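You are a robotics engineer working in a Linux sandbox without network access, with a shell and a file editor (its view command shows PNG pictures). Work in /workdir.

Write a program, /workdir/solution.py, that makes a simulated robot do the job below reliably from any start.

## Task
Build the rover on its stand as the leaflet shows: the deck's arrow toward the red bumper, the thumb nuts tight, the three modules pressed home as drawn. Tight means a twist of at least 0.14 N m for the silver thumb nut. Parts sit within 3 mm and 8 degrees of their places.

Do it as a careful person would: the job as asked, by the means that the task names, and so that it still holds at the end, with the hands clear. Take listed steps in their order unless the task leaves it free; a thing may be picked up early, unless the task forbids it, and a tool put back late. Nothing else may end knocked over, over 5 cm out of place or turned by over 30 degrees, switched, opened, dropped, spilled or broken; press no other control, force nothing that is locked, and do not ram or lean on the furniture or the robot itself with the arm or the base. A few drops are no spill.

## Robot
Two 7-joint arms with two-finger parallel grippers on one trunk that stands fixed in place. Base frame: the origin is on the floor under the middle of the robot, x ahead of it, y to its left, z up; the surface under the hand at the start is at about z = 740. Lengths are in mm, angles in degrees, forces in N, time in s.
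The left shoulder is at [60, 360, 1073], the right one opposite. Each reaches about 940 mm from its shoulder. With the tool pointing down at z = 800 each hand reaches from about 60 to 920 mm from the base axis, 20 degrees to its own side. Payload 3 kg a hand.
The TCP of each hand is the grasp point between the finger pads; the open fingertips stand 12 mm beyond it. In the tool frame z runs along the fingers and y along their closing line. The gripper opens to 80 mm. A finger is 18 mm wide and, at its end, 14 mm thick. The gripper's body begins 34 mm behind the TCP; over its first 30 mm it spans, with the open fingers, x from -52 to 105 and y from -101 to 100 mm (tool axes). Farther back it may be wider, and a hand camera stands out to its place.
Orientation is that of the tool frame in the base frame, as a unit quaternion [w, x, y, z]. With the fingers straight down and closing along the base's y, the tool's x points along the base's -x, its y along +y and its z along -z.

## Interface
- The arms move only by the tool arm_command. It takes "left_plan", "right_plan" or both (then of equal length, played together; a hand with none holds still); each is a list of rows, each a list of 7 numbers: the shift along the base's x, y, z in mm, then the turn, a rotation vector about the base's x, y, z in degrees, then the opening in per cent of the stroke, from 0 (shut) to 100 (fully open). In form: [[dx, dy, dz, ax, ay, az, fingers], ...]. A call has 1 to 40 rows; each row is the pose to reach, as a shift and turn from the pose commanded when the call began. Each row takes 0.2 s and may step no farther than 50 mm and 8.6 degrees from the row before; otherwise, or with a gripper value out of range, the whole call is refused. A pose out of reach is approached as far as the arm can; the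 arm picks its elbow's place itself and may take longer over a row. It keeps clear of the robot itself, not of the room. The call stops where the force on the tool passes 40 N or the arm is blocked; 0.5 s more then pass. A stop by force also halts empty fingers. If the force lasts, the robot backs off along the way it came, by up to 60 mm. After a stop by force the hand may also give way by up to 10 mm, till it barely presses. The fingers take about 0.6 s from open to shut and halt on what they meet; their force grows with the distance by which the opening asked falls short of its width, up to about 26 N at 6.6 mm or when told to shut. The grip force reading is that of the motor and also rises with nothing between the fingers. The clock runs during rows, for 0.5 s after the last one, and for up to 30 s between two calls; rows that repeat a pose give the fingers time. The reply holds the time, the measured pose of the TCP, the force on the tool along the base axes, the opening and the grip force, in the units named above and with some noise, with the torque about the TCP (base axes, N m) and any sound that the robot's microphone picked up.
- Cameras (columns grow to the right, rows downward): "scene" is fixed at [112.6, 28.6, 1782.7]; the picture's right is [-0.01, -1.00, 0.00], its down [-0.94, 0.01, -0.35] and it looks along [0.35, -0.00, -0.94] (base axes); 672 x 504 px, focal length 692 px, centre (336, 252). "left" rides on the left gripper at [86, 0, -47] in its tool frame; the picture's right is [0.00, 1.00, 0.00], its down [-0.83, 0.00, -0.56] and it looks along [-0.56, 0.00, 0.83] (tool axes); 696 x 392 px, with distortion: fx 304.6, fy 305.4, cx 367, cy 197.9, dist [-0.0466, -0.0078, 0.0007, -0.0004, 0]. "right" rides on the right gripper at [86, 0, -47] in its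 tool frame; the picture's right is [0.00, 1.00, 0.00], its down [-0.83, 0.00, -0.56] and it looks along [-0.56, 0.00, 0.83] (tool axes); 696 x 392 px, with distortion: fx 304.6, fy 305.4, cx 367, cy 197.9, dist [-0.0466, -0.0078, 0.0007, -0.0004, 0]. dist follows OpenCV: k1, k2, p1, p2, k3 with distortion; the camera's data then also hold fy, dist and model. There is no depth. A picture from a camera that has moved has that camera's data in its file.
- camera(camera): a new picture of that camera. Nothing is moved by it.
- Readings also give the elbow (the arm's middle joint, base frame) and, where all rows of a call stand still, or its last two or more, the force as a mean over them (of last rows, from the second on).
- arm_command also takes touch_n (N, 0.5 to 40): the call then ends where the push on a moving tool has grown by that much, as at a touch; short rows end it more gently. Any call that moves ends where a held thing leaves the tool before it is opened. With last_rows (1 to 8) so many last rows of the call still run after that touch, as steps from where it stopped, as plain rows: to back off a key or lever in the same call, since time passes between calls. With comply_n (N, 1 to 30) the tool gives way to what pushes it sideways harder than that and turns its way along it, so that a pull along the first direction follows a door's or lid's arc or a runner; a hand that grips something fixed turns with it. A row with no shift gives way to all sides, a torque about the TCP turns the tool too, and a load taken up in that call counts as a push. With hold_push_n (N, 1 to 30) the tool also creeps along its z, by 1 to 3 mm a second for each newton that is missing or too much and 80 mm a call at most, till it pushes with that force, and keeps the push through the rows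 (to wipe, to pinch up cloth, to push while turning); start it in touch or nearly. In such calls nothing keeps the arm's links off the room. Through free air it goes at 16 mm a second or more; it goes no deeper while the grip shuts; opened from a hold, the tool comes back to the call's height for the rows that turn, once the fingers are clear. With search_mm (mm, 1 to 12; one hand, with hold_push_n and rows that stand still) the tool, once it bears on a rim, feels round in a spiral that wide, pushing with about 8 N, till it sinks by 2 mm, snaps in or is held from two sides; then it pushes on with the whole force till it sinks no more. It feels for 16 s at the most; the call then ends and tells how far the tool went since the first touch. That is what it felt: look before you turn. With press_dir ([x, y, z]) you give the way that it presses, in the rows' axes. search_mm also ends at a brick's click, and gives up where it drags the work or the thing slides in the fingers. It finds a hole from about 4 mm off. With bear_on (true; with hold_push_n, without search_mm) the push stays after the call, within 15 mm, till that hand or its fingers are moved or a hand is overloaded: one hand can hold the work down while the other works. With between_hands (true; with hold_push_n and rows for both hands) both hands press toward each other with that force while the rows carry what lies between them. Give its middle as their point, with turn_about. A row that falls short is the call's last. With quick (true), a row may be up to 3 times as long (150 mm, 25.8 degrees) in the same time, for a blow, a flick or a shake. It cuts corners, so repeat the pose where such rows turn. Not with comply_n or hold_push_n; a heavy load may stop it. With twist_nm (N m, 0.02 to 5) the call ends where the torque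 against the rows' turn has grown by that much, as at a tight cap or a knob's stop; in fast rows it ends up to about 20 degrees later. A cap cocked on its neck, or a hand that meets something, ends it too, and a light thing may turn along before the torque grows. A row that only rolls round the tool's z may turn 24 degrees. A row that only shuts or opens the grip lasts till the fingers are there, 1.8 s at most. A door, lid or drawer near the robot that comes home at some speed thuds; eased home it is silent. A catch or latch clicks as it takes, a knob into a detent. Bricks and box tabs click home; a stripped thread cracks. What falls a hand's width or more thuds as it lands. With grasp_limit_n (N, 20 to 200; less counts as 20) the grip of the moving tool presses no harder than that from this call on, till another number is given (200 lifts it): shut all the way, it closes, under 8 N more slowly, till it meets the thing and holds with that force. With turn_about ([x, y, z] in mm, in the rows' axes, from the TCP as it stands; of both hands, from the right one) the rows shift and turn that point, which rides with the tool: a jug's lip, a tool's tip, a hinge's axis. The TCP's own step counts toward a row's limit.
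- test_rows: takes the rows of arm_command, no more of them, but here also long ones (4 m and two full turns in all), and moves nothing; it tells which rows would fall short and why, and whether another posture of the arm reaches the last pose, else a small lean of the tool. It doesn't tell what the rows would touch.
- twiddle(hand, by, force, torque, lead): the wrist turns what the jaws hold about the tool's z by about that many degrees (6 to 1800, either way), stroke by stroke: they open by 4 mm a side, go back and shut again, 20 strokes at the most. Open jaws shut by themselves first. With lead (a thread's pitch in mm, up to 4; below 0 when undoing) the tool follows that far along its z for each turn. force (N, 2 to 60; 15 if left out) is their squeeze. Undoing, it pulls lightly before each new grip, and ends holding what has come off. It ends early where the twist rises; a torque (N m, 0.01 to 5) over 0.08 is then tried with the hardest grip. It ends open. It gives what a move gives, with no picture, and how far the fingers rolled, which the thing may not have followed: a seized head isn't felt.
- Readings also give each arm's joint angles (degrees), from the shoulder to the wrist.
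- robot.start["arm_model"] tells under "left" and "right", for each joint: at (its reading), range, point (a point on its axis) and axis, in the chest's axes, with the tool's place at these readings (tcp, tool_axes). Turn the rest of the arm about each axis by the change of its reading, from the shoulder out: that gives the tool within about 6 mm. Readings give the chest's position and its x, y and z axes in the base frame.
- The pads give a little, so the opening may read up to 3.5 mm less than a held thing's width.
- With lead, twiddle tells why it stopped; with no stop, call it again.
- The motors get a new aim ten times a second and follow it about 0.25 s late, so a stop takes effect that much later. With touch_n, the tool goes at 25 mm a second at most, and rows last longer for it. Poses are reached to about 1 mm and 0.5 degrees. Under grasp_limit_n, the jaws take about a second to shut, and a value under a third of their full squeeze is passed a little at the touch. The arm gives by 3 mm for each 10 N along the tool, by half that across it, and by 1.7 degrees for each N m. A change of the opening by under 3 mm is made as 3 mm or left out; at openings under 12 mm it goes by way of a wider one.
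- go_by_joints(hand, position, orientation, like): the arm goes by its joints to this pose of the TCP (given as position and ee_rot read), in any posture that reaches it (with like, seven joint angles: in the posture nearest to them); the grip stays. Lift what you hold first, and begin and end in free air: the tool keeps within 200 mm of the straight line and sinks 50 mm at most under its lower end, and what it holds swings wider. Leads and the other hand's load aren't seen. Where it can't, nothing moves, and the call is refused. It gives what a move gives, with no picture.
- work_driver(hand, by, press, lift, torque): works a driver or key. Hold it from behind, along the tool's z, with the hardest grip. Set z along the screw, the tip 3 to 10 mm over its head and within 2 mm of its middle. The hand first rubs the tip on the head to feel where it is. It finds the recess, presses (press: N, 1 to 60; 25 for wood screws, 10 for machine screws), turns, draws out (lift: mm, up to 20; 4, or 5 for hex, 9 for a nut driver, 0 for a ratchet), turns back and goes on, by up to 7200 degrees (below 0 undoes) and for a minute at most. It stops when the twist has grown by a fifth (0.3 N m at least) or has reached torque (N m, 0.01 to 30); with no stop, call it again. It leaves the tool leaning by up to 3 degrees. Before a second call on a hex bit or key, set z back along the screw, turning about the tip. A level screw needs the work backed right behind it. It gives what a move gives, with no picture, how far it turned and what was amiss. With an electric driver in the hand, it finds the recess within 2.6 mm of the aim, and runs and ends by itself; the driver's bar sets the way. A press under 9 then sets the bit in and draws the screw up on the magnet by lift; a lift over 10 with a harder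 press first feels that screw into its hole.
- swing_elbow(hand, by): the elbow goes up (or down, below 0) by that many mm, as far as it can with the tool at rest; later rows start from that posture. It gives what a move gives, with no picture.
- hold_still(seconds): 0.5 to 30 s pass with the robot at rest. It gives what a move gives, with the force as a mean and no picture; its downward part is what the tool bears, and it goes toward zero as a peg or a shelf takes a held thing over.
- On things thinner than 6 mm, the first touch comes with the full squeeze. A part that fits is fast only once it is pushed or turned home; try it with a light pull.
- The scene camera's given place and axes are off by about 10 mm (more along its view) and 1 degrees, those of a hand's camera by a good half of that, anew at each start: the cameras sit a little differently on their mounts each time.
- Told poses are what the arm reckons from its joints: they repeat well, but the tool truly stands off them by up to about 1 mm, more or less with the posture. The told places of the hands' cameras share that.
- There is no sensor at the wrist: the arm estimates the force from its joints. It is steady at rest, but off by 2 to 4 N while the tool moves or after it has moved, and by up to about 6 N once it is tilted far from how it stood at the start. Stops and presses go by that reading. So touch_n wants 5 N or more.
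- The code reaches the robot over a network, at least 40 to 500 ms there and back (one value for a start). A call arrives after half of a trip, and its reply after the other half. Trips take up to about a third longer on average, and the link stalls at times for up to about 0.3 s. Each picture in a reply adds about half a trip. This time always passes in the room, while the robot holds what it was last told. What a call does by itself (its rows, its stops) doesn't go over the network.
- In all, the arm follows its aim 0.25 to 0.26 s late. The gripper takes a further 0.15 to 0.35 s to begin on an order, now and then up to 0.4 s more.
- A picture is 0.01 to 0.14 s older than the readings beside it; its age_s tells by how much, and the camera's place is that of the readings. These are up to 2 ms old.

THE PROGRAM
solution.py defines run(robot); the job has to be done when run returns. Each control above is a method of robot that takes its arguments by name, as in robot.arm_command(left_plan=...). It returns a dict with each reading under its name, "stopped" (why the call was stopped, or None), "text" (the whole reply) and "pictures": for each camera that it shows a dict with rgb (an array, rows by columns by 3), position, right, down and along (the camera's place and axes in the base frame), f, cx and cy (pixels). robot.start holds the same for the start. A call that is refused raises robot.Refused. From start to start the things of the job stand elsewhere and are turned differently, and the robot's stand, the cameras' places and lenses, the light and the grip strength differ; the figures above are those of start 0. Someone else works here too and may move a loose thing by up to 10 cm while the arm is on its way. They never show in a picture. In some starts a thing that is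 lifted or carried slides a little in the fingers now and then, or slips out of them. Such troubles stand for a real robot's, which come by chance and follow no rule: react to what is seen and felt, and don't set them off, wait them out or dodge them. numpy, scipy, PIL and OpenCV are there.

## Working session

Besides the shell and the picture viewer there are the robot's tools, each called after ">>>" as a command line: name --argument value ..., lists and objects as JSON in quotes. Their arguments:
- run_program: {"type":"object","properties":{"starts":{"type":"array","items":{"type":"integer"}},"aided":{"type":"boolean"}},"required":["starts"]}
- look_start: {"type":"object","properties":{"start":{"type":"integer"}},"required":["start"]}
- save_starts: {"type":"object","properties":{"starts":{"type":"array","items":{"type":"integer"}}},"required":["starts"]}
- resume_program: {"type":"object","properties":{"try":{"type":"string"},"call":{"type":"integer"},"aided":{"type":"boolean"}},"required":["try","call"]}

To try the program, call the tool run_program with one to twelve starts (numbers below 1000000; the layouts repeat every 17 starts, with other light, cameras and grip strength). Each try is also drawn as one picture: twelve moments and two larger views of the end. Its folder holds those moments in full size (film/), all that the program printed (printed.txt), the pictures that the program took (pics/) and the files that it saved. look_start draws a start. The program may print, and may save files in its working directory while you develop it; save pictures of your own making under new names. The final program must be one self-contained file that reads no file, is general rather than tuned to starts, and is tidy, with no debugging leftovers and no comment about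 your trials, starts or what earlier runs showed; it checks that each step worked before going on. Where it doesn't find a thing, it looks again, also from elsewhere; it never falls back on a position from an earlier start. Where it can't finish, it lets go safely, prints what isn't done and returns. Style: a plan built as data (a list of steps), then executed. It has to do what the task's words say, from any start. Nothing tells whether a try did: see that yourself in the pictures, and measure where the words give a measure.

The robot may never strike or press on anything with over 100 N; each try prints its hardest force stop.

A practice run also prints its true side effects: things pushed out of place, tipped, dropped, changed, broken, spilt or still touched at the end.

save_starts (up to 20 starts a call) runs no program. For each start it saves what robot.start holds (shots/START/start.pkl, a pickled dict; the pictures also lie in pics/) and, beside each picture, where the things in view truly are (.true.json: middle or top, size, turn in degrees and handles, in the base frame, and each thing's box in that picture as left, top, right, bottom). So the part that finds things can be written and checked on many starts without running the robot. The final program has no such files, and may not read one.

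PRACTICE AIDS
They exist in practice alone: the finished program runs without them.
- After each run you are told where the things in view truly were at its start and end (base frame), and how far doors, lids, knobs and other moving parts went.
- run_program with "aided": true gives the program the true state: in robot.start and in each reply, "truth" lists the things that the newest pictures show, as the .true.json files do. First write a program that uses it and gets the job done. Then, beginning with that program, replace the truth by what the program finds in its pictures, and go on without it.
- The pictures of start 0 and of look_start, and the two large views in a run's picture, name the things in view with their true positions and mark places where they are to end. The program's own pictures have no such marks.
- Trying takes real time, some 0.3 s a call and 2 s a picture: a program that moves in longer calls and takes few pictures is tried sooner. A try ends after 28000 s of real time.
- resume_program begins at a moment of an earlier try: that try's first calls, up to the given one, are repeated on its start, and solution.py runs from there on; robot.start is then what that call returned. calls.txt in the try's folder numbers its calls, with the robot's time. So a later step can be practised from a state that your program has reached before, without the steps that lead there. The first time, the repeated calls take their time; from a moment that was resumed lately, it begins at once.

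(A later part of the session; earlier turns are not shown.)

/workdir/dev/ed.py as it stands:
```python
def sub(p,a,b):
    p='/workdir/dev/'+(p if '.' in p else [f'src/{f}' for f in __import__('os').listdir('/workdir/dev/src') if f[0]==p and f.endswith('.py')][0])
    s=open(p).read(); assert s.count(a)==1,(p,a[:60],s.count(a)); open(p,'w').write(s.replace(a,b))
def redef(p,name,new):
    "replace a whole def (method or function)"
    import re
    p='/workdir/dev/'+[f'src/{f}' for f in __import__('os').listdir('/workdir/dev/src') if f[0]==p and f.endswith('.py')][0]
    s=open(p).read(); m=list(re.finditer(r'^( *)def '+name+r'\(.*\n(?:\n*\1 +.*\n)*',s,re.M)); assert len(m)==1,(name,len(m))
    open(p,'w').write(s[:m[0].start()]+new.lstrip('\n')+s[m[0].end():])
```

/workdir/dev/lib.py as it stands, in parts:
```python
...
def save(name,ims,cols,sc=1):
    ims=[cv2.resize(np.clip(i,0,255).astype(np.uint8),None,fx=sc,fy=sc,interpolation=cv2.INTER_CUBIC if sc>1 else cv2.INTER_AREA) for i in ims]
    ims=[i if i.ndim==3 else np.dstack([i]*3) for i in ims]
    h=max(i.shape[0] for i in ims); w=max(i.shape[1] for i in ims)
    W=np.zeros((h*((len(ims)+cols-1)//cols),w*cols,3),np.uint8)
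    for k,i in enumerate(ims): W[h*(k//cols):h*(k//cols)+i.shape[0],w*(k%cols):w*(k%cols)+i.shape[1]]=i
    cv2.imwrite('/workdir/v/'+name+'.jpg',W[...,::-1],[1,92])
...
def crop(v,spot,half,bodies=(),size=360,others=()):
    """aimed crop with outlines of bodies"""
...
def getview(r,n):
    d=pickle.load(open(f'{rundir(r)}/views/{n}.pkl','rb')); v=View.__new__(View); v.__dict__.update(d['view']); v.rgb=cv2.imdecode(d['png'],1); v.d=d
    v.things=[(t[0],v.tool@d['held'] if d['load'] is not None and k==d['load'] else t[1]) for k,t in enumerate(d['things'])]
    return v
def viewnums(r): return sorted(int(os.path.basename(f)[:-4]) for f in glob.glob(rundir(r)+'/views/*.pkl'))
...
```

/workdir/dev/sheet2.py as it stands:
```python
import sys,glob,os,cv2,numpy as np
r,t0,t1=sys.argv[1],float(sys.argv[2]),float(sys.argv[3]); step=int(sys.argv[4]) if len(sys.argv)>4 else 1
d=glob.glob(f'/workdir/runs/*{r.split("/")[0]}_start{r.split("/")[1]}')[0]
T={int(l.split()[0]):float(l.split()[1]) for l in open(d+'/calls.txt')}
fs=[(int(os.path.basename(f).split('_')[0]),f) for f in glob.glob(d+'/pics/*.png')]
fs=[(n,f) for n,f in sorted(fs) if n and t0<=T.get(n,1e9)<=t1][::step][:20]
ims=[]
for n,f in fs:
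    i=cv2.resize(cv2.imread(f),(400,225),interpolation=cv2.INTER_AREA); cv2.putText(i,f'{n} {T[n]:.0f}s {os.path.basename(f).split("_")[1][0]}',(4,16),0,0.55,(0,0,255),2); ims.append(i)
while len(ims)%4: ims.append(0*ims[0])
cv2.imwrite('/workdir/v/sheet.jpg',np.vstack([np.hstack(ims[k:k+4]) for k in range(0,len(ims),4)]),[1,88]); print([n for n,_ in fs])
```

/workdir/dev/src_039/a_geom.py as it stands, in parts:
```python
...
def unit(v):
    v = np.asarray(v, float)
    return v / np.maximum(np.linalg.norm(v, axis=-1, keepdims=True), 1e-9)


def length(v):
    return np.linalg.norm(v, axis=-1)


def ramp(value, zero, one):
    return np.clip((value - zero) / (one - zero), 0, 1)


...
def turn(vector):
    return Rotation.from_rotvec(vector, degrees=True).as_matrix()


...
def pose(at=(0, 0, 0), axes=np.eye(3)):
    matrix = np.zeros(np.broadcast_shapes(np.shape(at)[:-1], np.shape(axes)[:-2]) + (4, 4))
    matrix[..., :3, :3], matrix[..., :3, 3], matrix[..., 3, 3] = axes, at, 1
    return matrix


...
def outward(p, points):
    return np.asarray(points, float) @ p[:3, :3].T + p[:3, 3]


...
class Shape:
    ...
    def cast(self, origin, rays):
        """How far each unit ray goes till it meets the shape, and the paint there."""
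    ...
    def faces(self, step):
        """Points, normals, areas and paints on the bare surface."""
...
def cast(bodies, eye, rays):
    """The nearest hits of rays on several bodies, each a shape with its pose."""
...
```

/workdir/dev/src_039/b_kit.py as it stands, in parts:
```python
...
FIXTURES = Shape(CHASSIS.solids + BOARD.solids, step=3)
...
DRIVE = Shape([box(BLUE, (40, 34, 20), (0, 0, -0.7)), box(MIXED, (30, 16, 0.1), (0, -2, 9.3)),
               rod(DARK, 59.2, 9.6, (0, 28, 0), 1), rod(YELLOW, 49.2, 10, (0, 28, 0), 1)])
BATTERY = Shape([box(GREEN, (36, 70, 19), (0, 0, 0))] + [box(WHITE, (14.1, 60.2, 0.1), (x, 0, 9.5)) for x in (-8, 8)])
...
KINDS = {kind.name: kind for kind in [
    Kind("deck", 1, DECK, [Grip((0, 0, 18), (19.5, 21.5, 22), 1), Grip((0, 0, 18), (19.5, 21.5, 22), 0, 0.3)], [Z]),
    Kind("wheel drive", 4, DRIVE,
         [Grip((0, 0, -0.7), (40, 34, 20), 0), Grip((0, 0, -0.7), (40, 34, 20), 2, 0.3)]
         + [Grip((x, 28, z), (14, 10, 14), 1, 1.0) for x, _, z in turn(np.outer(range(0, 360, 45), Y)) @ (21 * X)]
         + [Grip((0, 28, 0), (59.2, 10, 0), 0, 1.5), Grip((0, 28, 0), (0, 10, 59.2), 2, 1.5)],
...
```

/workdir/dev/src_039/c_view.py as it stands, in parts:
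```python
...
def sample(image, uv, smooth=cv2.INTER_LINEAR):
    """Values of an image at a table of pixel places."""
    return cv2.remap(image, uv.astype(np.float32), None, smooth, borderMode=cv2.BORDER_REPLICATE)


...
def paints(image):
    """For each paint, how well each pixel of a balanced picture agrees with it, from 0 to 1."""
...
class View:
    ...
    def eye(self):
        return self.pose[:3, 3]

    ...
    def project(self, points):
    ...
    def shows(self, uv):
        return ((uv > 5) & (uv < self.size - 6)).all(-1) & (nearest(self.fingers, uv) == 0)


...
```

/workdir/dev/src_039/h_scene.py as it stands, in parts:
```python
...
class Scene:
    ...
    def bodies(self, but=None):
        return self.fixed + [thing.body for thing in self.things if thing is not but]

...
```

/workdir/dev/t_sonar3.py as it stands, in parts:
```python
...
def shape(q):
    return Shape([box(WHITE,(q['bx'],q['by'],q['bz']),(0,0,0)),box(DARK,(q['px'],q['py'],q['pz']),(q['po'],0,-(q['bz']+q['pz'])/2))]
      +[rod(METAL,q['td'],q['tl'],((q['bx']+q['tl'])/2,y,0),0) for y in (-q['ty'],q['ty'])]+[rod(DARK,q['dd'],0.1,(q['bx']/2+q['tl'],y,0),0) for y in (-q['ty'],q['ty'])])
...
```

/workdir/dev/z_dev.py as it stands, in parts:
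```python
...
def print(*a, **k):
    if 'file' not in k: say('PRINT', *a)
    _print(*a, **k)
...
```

View /workdir/v/sheet.jpg

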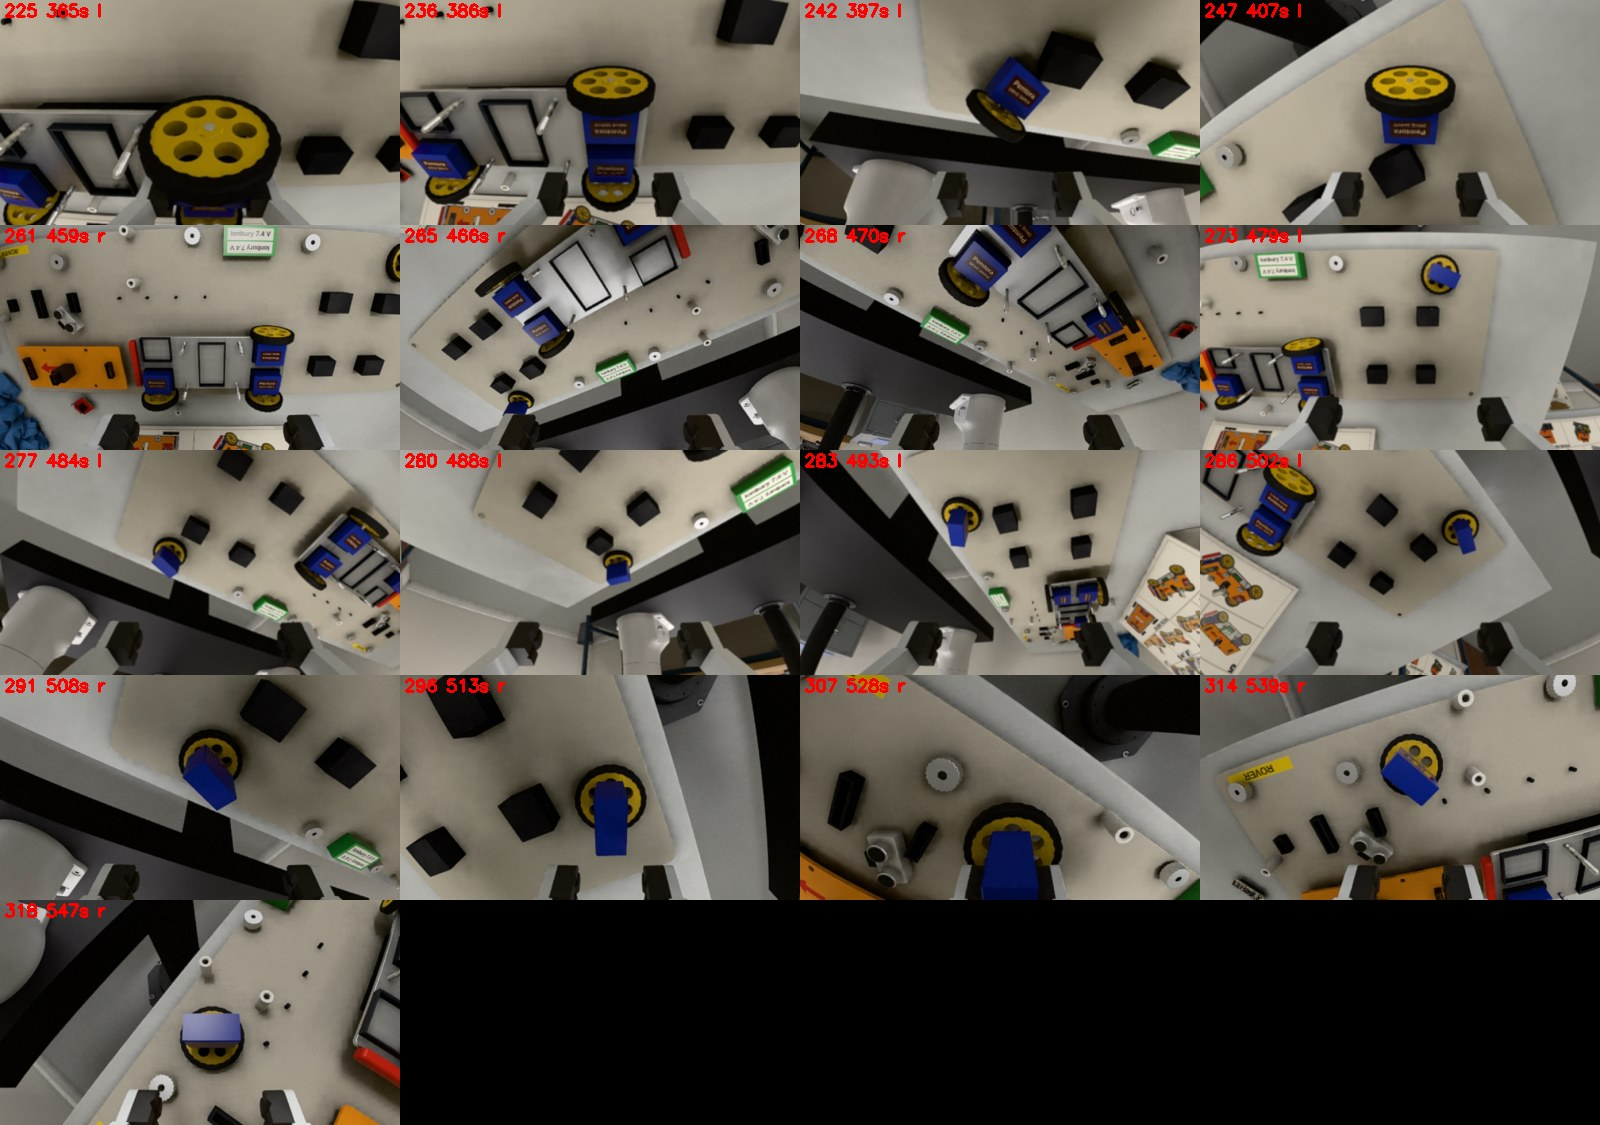

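```bash
cd /workdir/dev; python sheet2.py 39/693 548 680; sed -n '/^def confirm/,/^class Relief/p' src/e_find.py; sed -n '1,/^def confirm/p' src/e_find.py | head -120
```

```text
[329, 344, 349, 352, 355, 359, 363, 373, 384, 389, 395, 406]
def confirm(kind, where, views, others, doubt=(3, 6)):
    """The finding that comes of fitting a part where it is thought to be; None where no picture shows the place."""
    spot, radius = outward(where, kind.shape.middle), kind.shape.radius
    views = best_views(views, spot, min(radius, 30), others, 4)
    if not views:
        return None
    where, share = fit(kind.shape, where, views, others, doubt, (5, 2.5, 1.5))
    patches = [aimed_patch(view, spot, radius, others) for view in views]
    return Finding(score_poses(kind, where[None], patches, 0.6)[0], share, kind, where)


def fit_held(kind, held, view, others):
    """How a part sits in the fingers; as one picture tells little of depth, a shift or tilt needs good evidence."""
    slides = (0, 2, -2, 4, -4, 6, 8)
    fits = [fit(kind.shape, moved(held, far * Z), [view], others, (0.2, 0.5, 1, 0.4, 0.6, 0.4), (5, 3, 2))
            for far in slides]
    firm, share = fits[np.argmax([share - 0.03 * (abs(at - held)[2, 3] + bool(far))
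                                  for far, (at, share) in zip(slides, fits)])]
    free, better = fit(kind.shape, firm, [view], others, (3, 0.5, 3, 3, 10, 0.5), (16, 11, 7, 4, 3, 2))
    deeper = abs(length(free[:3, 3] - view.eye) - length(firm[:3, 3] - view.eye))
    doubt = 0.07 + 0.045 * min(deeper, 4) + kind.round * min(0.03 + 0.015 * apart(firm, free)[1], 0.15)
    return free if better > share + doubt else firm


def merit(finding):
    return finding.share + 0.3 * finding.score


def plausible(finding):
    """Whether a finding is good enough where just that part is expected."""
    return finding.score > 0.1 and finding.share > 0.5


def credible(finding):
    """Whether a finding is good enough by itself."""
    pale, plain_to_see = finding.kind.shape.paint[0] <= METAL, finding.score > 0.7 and not finding.kind.round
    least = 0.34 - 0.12 * ramp(finding.share, 0.72, 0.82) if pale else 0.62
    return finding.score > least and finding.share > (0.5 if plain_to_see else 0.62)


class Relief:


# ---------------------------------------------------------------- finding parts

RANDOM = np.random.default_rng(0)
PATCH, MAT_BRIGHTNESS = 96, 115
Patch = namedtuple("Patch", "view camera gains doubled shown")
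Finding = namedtuple("Finding", "score share kind pose")


def aimed_patch(view, spot, radius, others):
    """A small picture aimed at a spot: what speaks for each paint, and for edges, beyond what known bodies explain."""
    far, axes = length(spot - view.eye), view.pose[:3, :3] @ turn_onto(Z, inward(view.pose, spot))
    focal, middle = 22 * far / radius, (PATCH - 1) / 2
    steps = (np.arange(PATCH) - middle) / focal
    rays = unit(np.dstack([*np.meshgrid(steps, steps), np.ones((PATCH, PATCH))])) @ axes.T
    uv = view.project(view.eye + far * rays)
    image = sample(blur(view.balanced, max(0.6, 0.5 * view.focal[0] / focal)), uv)
    depth, behind = (a.reshape(PATCH, PATCH) for a in cast(others, view.eye, rays.reshape(-1, 3)))
    backed, shaded = (np.isfinite(s.cast(view.eye, rays.reshape(-1, 3))[0]).reshape(PATCH, PATCH)
                      for s in (BENCH, SHADE))
    backed &= ~shaded | np.isfinite(depth)
    shown = view.shows(uv) & (depth > far - 0.3 * radius)
    maps = paints(image)
    gains = (maps - np.where(backed, np.take_along_axis(maps, behind[None], 0), 0.8)) * shown
    power, direction = slopes(image)
    known = cv2.morphologyEx(np.uint8(behind + np.isfinite(depth)), cv2.MORPH_GRADIENT, np.ones((3, 3))) > 0
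    doubled = direction / (power + 3 * np.sqrt(power) + 2) * shown * np.where(known, 0.3, 1)
    camera = np.array([[focal, 0, middle], [0, focal, middle], Z]) @ inverse(pose(view.eye, axes))[:3]
    return Patch(view, camera, gains, doubled,
                 shown[PATCH // 2 - 12:PATCH // 2 + 12, PATCH // 2 - 12:PATCH // 2 + 12].mean())


def score_poses(kind, poses, patches, sigma):
    """How well the pictures speak for a part in each of these poses."""
    edges, tangents, faces, colours, drawn, telling = kind.sketches
    total = np.zeros(len(poses))
    for patch in patches:
        sight = np.einsum("nji,nj->ni", poses[:, :3, :3], patch.view.eye - poses[:, :3, 3]) - kind.shape.middle
        k = np.argmax(sight @ SIGHTS.T, 1)
        camera = np.float32(patch.camera @ poses)
        e, f = (camera[..., :3] @ points[k] + camera[..., 3:] for points in (edges, faces))
        t = camera[..., :3] @ tangents[k]
        e, f = e[:, :2] / e[:, 2:], f[:, :2] / f[:, 2:]
        u, v = (t[:, :2] - e * t[:, 2:]).swapaxes(0, 1)
        met = nearest(blur(patch.doubled.real, sigma) + 1j * blur(patch.doubled.imag, sigma), e.swapaxes(1, 2))
        total += drawn[k] * np.mean((met.real * (v * v - u * u) - 2 * met.imag * u * v) / (u * u + v * v + 1e-6), 1)
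        gains = np.array([blur(gain, sigma) for gain in patch.gains])
        total += telling[k] * nearest(gains, f.swapaxes(1, 2), colours[k]).mean(1)
    return total / (sum(patch.shown for patch in patches) + 0.1)


def best_views(views, spot, radius, others, count):
    """Near views of a spot that little hides, from directions as different as may be."""
    worth = []
    for view in views:
        probes = spot + 0.6 * radius * directions(14)
        bare = cast(others, view.eye, unit(probes - view.eye))[0] > length(spot - view.eye) - 0.3 * radius
        worth.append(ramp(np.mean(bare & view.shows(view.project(probes))), 0.3, 1) / length(spot - view.eye) ** 2)
    worth, sights, chosen = np.array(worth), np.array([view.eye - spot for view in views]), []
    while len(chosen) < count and worth.max() > 0:
        chosen.append(worth.argmax())
        worth *= ramp(angle(sights, sights[chosen[-1]]), 1, 45)
    return [brightened(views[k], spot, radius, others) for k in chosen]


def brightened(view, spot, radius, others):
    """The view, made brighter as far as the surroundings of a spot lie in shade."""
    around = spot + np.concatenate([far * radius * turn(np.array(ROUND)) @ X for far in (1.2, 1.6)])
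    if spot[2] < PLATE_TOP:
        around[:, 2] = BARE_BENCH.at(around)
        around = around[(around[:, 2] > -1) & np.isinf(cast(others, view.eye, unit(around - view.eye))[0])]
    uv, view = view.project(around), copy.copy(view)
    if view.shows(uv).sum() > 10:
        level = np.percentile(sample(view.balanced, uv[None, view.shows(uv)]).max(-1), 60)
        view.gain = view.gain * np.float32(np.clip(MAT_BRIGHTNESS / level, 1, 2.5))
    return view


def unlike(kind, a, b):
    """How far poses b are from pose a, in mm and degrees, where the part's symmetry is granted."""
    if not kind.round:
        turned = np.min([apart(a @ alike, b)[1] for alike in kind.alike], 0)
    else:
        turned = np.min([angle(s * a[:3, 2], b[..., :3, 2]) for s in np.unique(np.rint(kind.alike[:, 2, 2]))], 0)
    return length(b[..., :3, 3] - a[:3, 3]), turned


def likest(kind, a, b):
    """Of the poses that look like b, the one that is nearest to a."""
    if kind.round:
        axis = max((s * b[:3, 2] for s in np.rint(kind.alike[:, 2, 2])), key=a[:3, 2].dot)
        return pose(b[:3, 3], turn_onto(a[:3, 2], axis) @ a[:3, :3])
    return min(b @ kind.alike, key=lambda other: apart(a, other)[1])


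def shaken(kind, poses, mm, degrees):
    """Poses shifted, and turned about the part's middle, by chance."""
    six = RANDOM.normal(size=(len(poses), 6)) * np.repeat([mm, degrees], 3) * RANDOM.uniform(0.2, 1.2, (len(poses), 1))
    return poses @ pose(kind.shape.middle) @ pose(six[:, :3], turn(six[:, 3:])) @ pose(-kind.shape.middle)


def resting_poses(kind, spot, spread, relief, count=5000):
    """Poses in which a part may lie near a spot."""
    upright = np.array([turn_onto(rest, Z) for rest in kind.rests])
    tilts = RANDOM.normal(size=(count, 3)) * RANDOM.choice([0, 0, 12, 30], (count, 1))
    chosen = (len(upright) * RANDOM.random(count) ** 1.7).astype(int)
    axes = turn(RANDOM.uniform(0, 360, (count, 1)) * Z) @ turn(tilts) @ upright[chosen]
    poses = pose(spot + RANDOM.normal(size=(count, 3)) * spread - axes @ kind.shape.middle, axes)
    corners = carried(poses, kind.corners)
    ground = np.where(RANDOM.random((count, 1)) < 0.5, relief.at(corners), BARE_BENCH.at(corners))
    return moved(poses, (np.maximum(ground, 0) - corners[..., 2]).max(1)[:, None] * Z)


def search(kind, spot, guesses, views, others):
    """The pose of a part near a spot that the pictures speak most for."""
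    radius = kind.shape.radius
    views = best_views(views, spot, min(radius, 40), others, 4)
    patches = [aimed_patch(view, spot, radius, others) for view in views]
```

View /workdir/v/sheet.jpg

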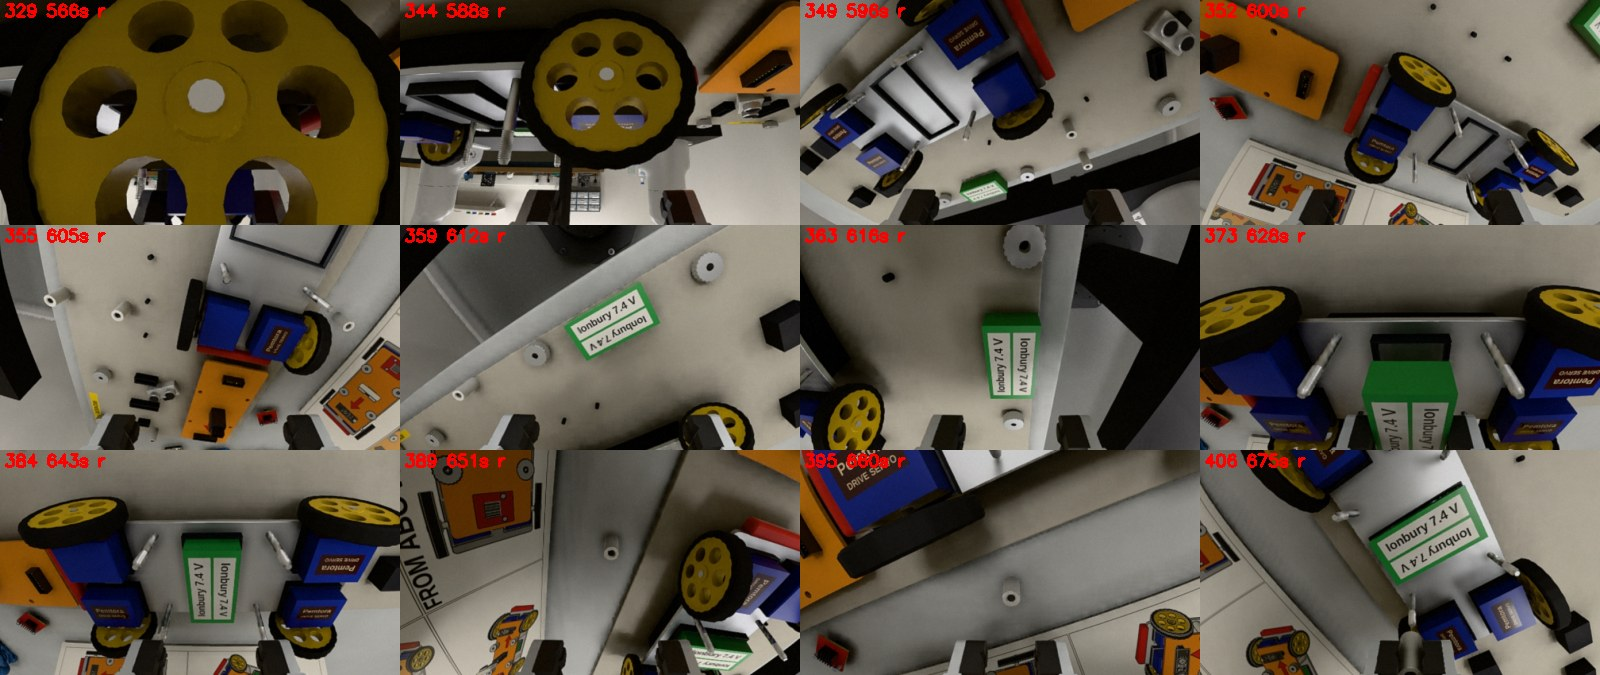

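```bash
cd /workdir/dev; cat src/c_view.py | sed -n 1,125p; sed -n '/^def search/,/^def confirm/p' src/e_find.py
```

```text
# ---------------------------------------------------------------- pictures

def sample(image, uv, smooth=cv2.INTER_LINEAR):
    """Values of an image at a table of pixel places."""
    return cv2.remap(image, uv.astype(np.float32), None, smooth, borderMode=cv2.BORDER_REPLICATE)


def nearest(maps, uv, layers=0):
    """Values of a map, or of a stack of maps, at the nearest pixels."""
    high, wide = maps.shape[-2:]
    cols, rows = np.clip(uv[..., 0] + 0.5, 0, wide - 1).astype(int), np.clip(uv[..., 1] + 0.5, 0, high - 1).astype(int)
    return maps.ravel()[(layers * high + rows) * wide + cols]


def blur(image, sigma):
    return cv2.GaussianBlur(np.asarray(image, np.float32), (0, 0), sigma)


def grow(image, radius):
    return cv2.dilate(image, cv2.getStructuringElement(cv2.MORPH_ELLIPSE, (2 * radius + 1,) * 2))


def paints(image):
    """For each paint, how well each pixel of a balanced picture agrees with it, from 0 to 1."""
    hue, colour, bright = cv2.split(cv2.cvtColor(np.asarray(image, np.float32), cv2.COLOR_RGB2HSV))

    def tint(middle, wide, least):
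        near = ramp(abs((hue - middle + 180) % 360 - 180), wide + 4, wide - 4)
        return near * ramp(colour, least, least + 0.15) * ramp(colour * bright, 80 * least, 140 * least)

    maps = {BLUE: tint(238, 28, 0.2), YELLOW: tint(56, 13, 0.5), GREEN: tint(135, 35, 0.25),
            RED: tint(358, 20, 0.3), ORANGE: tint(31, 12, 0.4)}
    plain = 1 - np.max(list(maps.values()), axis=0)
    maps[DARK] = ramp(bright, 105, 60) * plain
    maps[PALE] = maps[WHITE] = maps[METAL] = ramp(bright, 50, 95) * plain
    maps[MIXED] = 1 - np.maximum(maps[BLUE], 0.7 * maps[PALE])
    return np.array([maps[k] for k in sorted(maps)], np.float32)


def slopes(image):
    """The structure tensor of a colour picture: its trace, and its direction as a complex number."""
    across, down = (cv2.Sobel(image, cv2.CV_32F, a, 1 - a, scale=1 / 8) for a in (1, 0))
    return np.mean(across ** 2 + down ** 2, 2), np.mean((across + 1j * down) ** 2, 2)


def camera_pose(picture):
    axes = Rotation.from_matrix(np.c_[picture["right"], picture["down"], picture["along"]])
    return pose(picture["position"], axes.as_matrix())


class View:
    """A picture of a hand camera, with the poses of the camera and of the tool."""

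    def __init__(self, picture, mount, opening):
        self.rgb, self.opening = picture["rgb"], opening
        self.size = np.array(self.rgb.shape[1::-1])
        self.focal = np.array([picture["f"], picture.get("fy", picture["f"])])
        self.principal = np.array([picture["cx"], picture["cy"]])
        self.dist = np.array(picture.get("dist", np.zeros(5)), float)
        self.pose = self.told = camera_pose(picture)
        self.tool = self.told_tool = self.told @ inverse(mount)
        pixels = self.rgb[::4, ::4].reshape(-1, 3) + 1.0
        pale = (pixels.min(1) > 0.55 * pixels.max(1)) & (pixels.max(1) > 0.5 * np.percentile(pixels.max(1), 80))
        self.gain = np.float32(COLOURS[PALE, 0] / np.median(pixels[pale] if pale.any() else pixels, axis=0))

    def placed(self, frame, correction):
        """Gives the poses in another frame, the camera's with its calibration."""
        self.pose, self.tool = inverse(frame) @ self.told @ correction, inverse(frame) @ self.told_tool
        self.__dict__.pop("fingers", None)
        return self

    @property
    def eye(self):
        return self.pose[:3, 3]

    @property
    def balanced(self):
        """The picture scaled so that its pale parts are a middling grey."""
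        return self.rgb * self.gain

    def project(self, points):
        c = inward(self.pose, points)
        depth = np.maximum(c[..., 2], 1)
        x, y = c[..., 0] / depth, c[..., 1] / depth
        k1, k2, p1, p2, k3 = self.dist
        r2 = np.minimum(x * x + y * y, 3.2)
        gain = 1 + r2 * (k1 + r2 * (k2 + r2 * k3)) + np.clip(2 * p1 * y + 2 * p2 * x, -0.1, 0.1)
        return np.stack([x * gain + p2 * r2, y * gain + p1 * r2], -1) * self.focal + self.principal

    def rays(self, uv):
        """Unit rays of pixels, in the camera's axes."""
        matrix = np.r_[np.c_[np.diag(self.focal), self.principal], [Z]]
        flat = cv2.undistortPointsIter(np.array(uv, float).reshape(-1, 1, 2), matrix, self.dist, None, None,
                                       (cv2.TERM_CRITERIA_COUNT, 20, 0)).reshape(-1, 2)
        return unit(np.c_[flat, np.ones(len(flat))])

    def cover(self, bodies, margin):
        """A mask of the pixels that show these bodies, each a shape with its pose."""
        mask = np.zeros(self.rgb.shape[:2], np.uint8)
        for shape, where in bodies:
            for rim in shape.rims:
                points = outward(where, rim)
                points = points[inward(self.pose, points)[:, 2] > 15]
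                if len(points):
                    cv2.fillConvexPoly(mask, cv2.convexHull(np.rint(self.project(points)).astype(np.int32)), 1)
        return grow(mask, margin)

    @cached_property
    def fingers(self):
        return self.cover([(FINGER, self.tool @ finger) for finger in finger_poses(self.opening)], 4)

    @cached_property
    def busy(self):
        """At half size: how much each pixel is coloured, or amid corners and curves."""
        image = blur(self.balanced, 0.7)
        power, direction = slopes(image)
        corners = blur(power, 3) - np.hypot(blur(direction.real, 3), blur(direction.imag, 3))
        coloured = paints(image[::2, ::2])[[BLUE, YELLOW, GREEN, RED]].max(0)
        return np.float16(np.maximum(ramp(np.sqrt(abs(corners[::2, ::2])), 1.5, 6), coloured))

    def shows(self, uv):
        return ((uv > 5) & (uv < self.size - 6)).all(-1) & (nearest(self.fingers, uv) == 0)

def search(kind, spot, guesses, views, others):
    """The pose of a part near a spot that the pictures speak most for."""
    radius = kind.shape.radius
    views = best_views(views, spot, min(radius, 40), others, 4)
    patches = [aimed_patch(view, spot, radius, others) for view in views]

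    def leaders(poses, sigma, count):
        scores, kept = score_poses(kind, poses, patches, sigma), []
        poses = poses[np.argsort(-scores)[:20 * count]]
        while len(poses) and len(kept) < count:
            kept.append(poses[0])
            mm, degrees = unlike(kind, poses[0], poses)
            poses = poses[(mm > 0.25 * radius) | (degrees > 25)]
        return np.array(kept)

    def climb(poses, sigma, sizes):
        for size in sizes:
            brood = shaken(kind, np.repeat(poses, 50, 0), size * radius, 90 * size)
            brood[::50] = poses
            scores = score_poses(kind, brood, patches, sigma).reshape(-1, 50)
            poses = brood[50 * np.arange(len(poses)) + scores.argmax(1)]
        return poses

    poses = leaders(climb(leaders(guesses, 1.8, 20), 1.2, (0.12, 0.09, 0.06)), 1, 4)
    if score_poses(kind, poses, patches, 0.6).max() < 0.3:
        return Finding(0, 0, kind, poses[0])
    over = (pose(kind.shape.middle) @ pose(axes=turn([180 * X, 180 * Y, 180 * Z, 90 * Z, -90 * Z]))
            @ pose(-kind.shape.middle))
    poses = leaders(climb(np.concatenate([poses, poses[0] @ over]), 0.7, (0.08, 0.06, 0.04, 0.03, 0.02)), 0.6, 3)
    fits = [fit(kind.shape, start, views, others, (2, 5), (2.5, 1.5)) for start in poses]
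    scores = score_poses(kind, np.array([where for where, _ in fits]), patches, 0.6)
    return max((Finding(score, share, kind, where) for score, (where, share) in zip(scores, fits)),
               key=lambda finding: finding.score + 0.5 * finding.share)


def sunk(kind, where, others):
    """The share of a part that would lie deep within the bench or other bodies."""
    points = outward(where, kind.skin)
    return np.any([shape.distance(inward(at, points)) < -2.5 for shape, at in [(BENCH, np.eye(4)), *others]], 0).mean()


def identify(spot, kinds, views, others, relief):
    """Which of these kinds of part lies at a spot, and how; None if none does."""
    patches = [aimed_patch(view, spot, 14, others) for view in best_views(views, spot, 14, others, 3)]
    if not patches:
        return None
    present = np.mean([np.maximum(patch.gains, 0).mean((1, 2)) for patch in patches], 0)
    findings = []
    for kind in kinds:
        tints = np.intersect1d(kind.shape.paint, (BLUE, YELLOW, GREEN, RED, ORANGE))
        if len(tints) and present[tints].sum() < 0.02:
            continue
        findings.append(search(kind, spot, resting_poses(kind, spot, 3 + 0.2 * kind.shape.radius, relief),
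                               views, others))
        for _ in range(2):
            if findings[-1].score > 0.6 and findings[-1].share < 0.68 and not kind.round:
                middle = outward(findings[-1].pose, kind.shape.middle)
                findings.append(search(kind, middle, resting_poses(kind, middle, 2.5, relief), views, others))
        if findings[-1].score > 1 and findings[-1].share > 0.68 and not kind.round:
            break
    findings = [finding for finding in findings if sunk(finding.kind, finding.pose, others) < 0.15]
    best = max(filter(credible, findings), key=merit, default=None)
    return best if best and max(finding.score for finding in findings) < best.score + 0.4 else None


def confirm(kind, where, views, others, doubt=(3, 6)):
```

```bash
cd /workdir/dev; cat > e_tmp.py <<'E'
from ed import *
sub('e','''def search(kind, spot, guesses, views, others):''','''def label_evidence(shape, where, views, others):
    """How plainly the pictures show a label on top of a part's body: above 0 with one, below 0 where it is bare."""
    points, _, _, colours = shape.faces(3)
    top = abs(points[:, 2] - shape.centre[0, 2] - shape.half[0, 2]) < 0.1
    points, zones, total = outward(where, points[top]), [colours[top] == paint for paint in shape.paint[:2]], 0
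    for view in views:
        sights, uv = view.eye - points, view.project(points)
        pixels_per_mm = view.focal[0] * np.mean(unit(sights) @ where[:3, 2] / length(sights))
        seen = view.shows(uv) & (cast([(shape, where), *others], view.eye, unit(-sights))[0] > length(sights) - 1)
        if min(seen[zone].mean() for zone in zones) > 0.3:
            tint = paints(sample(view.rgb, uv[None]) * view.gain)[shape.paint[0], 0]
            border, label = (tint[seen & zone].mean() for zone in zones)
            total += ramp(pixels_per_mm, 0.3, 1) * (border - 1.5 * label)
    return total


def label_up(kind, where, views, others):
    """A labelled part's pose, turned over where the pictures show the label on the other side."""
    if kind.shape not in (DRIVE, BATTERY):
        return where
    over = where @ pose(kind.shape.centre[0] * Z, turn(180 * Y))
    stays, turns = (label_evidence(kind.shape, at, views, others) for at in (where, over))
    return over if turns > stays + 0.15 else where


def search(kind, spot, guesses, views, others):''')
E
python e_tmp.py; rm e_tmp.py; cat > t_label.py <<'E'
from lib import *
from multiprocessing import Pool
import collections
F=[(FIXTURES,np.eye(4))]
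def one(r):
    ns=viewnums(r); out=[]
    for n in ns[26:260:4]:
        v=getview(r,n); bodies=[(KINDS[k].shape,p) for k,p in v.things]
        if any(t[2]=='deck' for t in v.d['things']): break
        for k,(name,p) in enumerate(v.things):
            if name in('wheel drive','battery') and k!=v.d['load']:
                s=KINDS[name].shape; o=F+bodies[:k]+bodies[k+1:]
                if not v.shows(v.project(p[None,:3,3]))[0]: continue
                a=label_evidence(s,p,[v],o); b=label_evidence(s,p@pose(s.centre[0]*Z,turn(180*Y)),[v],o)
                if a or b: out.append((r,n,name,bool(v.d['things'][k][2]),round(float(a),2),round(float(b),2),p[:3,3].round().tolist()))
    return out
rs=[os.path.basename(d)[1:3]+'/'+d.split('start')[1] for d in sorted(glob.glob('/workdir/runs/0[23]*')) if len(glob.glob(d+'/views/*'))>60 and os.path.basename(d)[:3] in('026','027','031')]
with Pool(2) as P: R=sum(P.map(one,rs),[])
pickle.dump(R,open('cache/label.pkl','wb'))
for name in('wheel drive','battery'):
  for seated in(True,False):
    x=[q for q in R if q[2]==name and q[3]==seated]; d=np.array([q[4]-q[5] for q in x])
    print(name,seated,len(x),np.percentile(d,(0,1,5,25,50,75,100)),'neg',np.sum(d<-0.15))
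bad=[q for q in R if q[4]-q[5]<-0.1]; print(len(bad)); [print(q) for q in bad[:40]]
E
time python t_label.py
```

```text
wheel drive True 1177 [-0.22  0.04  0.13  0.48  0.79  0.98  1.  ] neg 1
wheel drive False 209 [-0.99 -0.26  0.03  0.3   0.79  1.    1.  ] neg 3
battery True 184 [0.   0.04 0.18 0.45 0.66 0.87 0.97] neg 0
battery False 211 [0.   0.   0.03 0.21 0.49 0.84 1.  ] neg 0
4
('26/220', 112, 'wheel drive', False, 0.0, 0.28, [-220.0, -15.0, 30.0])
('26/220', 176, 'wheel drive', False, 0.0, 0.81, [-220.0, -15.0, 30.0])
('26/220', 210, 'wheel drive', False, 0.0, 0.99, [-220.0, -15.0, 30.0])
('27/241', 787, 'wheel drive', True, -0.22, 0.0, [84.0, 26.0, 53.0])
real	0m32.412s
user	0m52.551s
sys	0m0.874s
```

```bash
cd /workdir/dev; cat > t_tmp.py <<'E'
from lib import *
ims=[]
for r,n,at in [('26/220',112,(-220,-15,30)),('26/220',176,(-220,-15,30)),('26/220',210,(-220,-15,30)),('27/241',787,(84,26,53))]:
    v=getview(r,n); k,p=min(v.things,key=lambda t:length(t[1][:3,3]-at)); ims.append(crop(v,p[:3,3],50,[(DRIVE,p)],size=330)); print(p[:3,:3].round(2).tolist())
save('t',ims,4)
E
python t_tmp.py; ./L 26/220 0 600 | ./F 130 | grep "TAKE wheel\|PRINT\|identify.*wheel\|refind" | head -24
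```

```text
[[0.38, 0.81, 0.45], [0.81, -0.52, 0.25], [0.44, 0.27, -0.86]]
[[0.38, 0.81, 0.45], [0.81, -0.52, 0.25], [0.44, 0.27, -0.86]]
[[0.38, 0.81, 0.45], [0.81, -0.52, 0.25], [0.44, 0.27, -0.86]]
[[1.0, 0.0, 0.0], [-0.0, 1.0, 0.0], [-0.0, -0.0, 1.0]]
#80 identify [-230. -18. 21.] wheel drive 1.17/0.74 (-219.9,-14.6,29.7 t149)
#80 identify [-214. 78. 30.] wheel drive 1.37/0.79 (-207.4,87.5,22.2 t16)
#80 identify [-350. -126. 30.] wheel drive 1.41/0.77 (-340.1,-130.5,23.9 t26)
#80 identify [-366. -6. 21.] wheel drive 1.37/0.74 (-372.7,7.6,24.2 t26)
#90 refind 0.2 0.1 0.1 -0.9 -0.0 -0.0
#102 TAKE wheel drive (-207.4,87.5,22.2 t16) left c0.8 w40 op54/49 16/0 -> (-84.0,26.0,52.7 t0)
#112 refind -0.0 -0.3 0.5 -2.0 0.5 0.8
#133 TAKE wheel drive (-340.1,-130.5,23.9 t26) left c1.1 w40 op54/49 26/0 -> (84.0,26.0,52.7 t0)
#143 refind 0.1 0.4 0.0 0.1 1.1 -0.7
#166 TAKE wheel drive (-372.7,7.6,24.2 t26) left c2.2 w40 op54/49 26/0 -> (-84.0,-26.0,52.7 t0)
#176 refind 0.2 -0.3 0.5 -0.6 -0.6 -0.2
#200 TAKE wheel drive (-219.9,-14.6,29.7 t149) left c14.8 w10 op24/24 50/20 -> (-347.8,-44.5,31.5 t90)
#210 refind -0.4 -0.1 1.0 8.3 -5.2 2.9
#226 TAKE wheel drive (-348.0,-43.6,31.5 t90) left c7.0 w10 op24/24 47/51 -> (-328.5,-28.0,25.1 t26)
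#234 identify [-340.2 -44.1 33.4] wheel drive 1.21/0.67 (-348.6,-47.2,30.6 t91)
#234 refind -0.8 -3.6 -0.2 173.9 -13.9 43.2
#234 PRINT place the front right wheel drive: the wheel drive lies otherwise than it seemed
#245 TAKE wheel drive (-348.8,-47.2,31.3 t90) left c11.5 w59 op73/73 39/37 -> (-340.0,-25.0,25.0 t90)
#253 refind 0.6 0.1 0.0 -0.0 -0.0 -0.3
#267 TAKE wheel drive (-340.2,-26.2,25.0 t90) left c5.1 w59 op73/73 45/45 -> (84.0,-26.0,52.7 t0)
#275 refind -0.4 1.5 -0.3 0.0 -0.0 3.3
#304 refind 0.0 -0.1 -0.1 -0.3 0.0 -0.0
#309 PRINT place the battery: the jaws missed the battery
#334 refind 0.4 -0.2 0.0 0.3 0.0 -0.1
```

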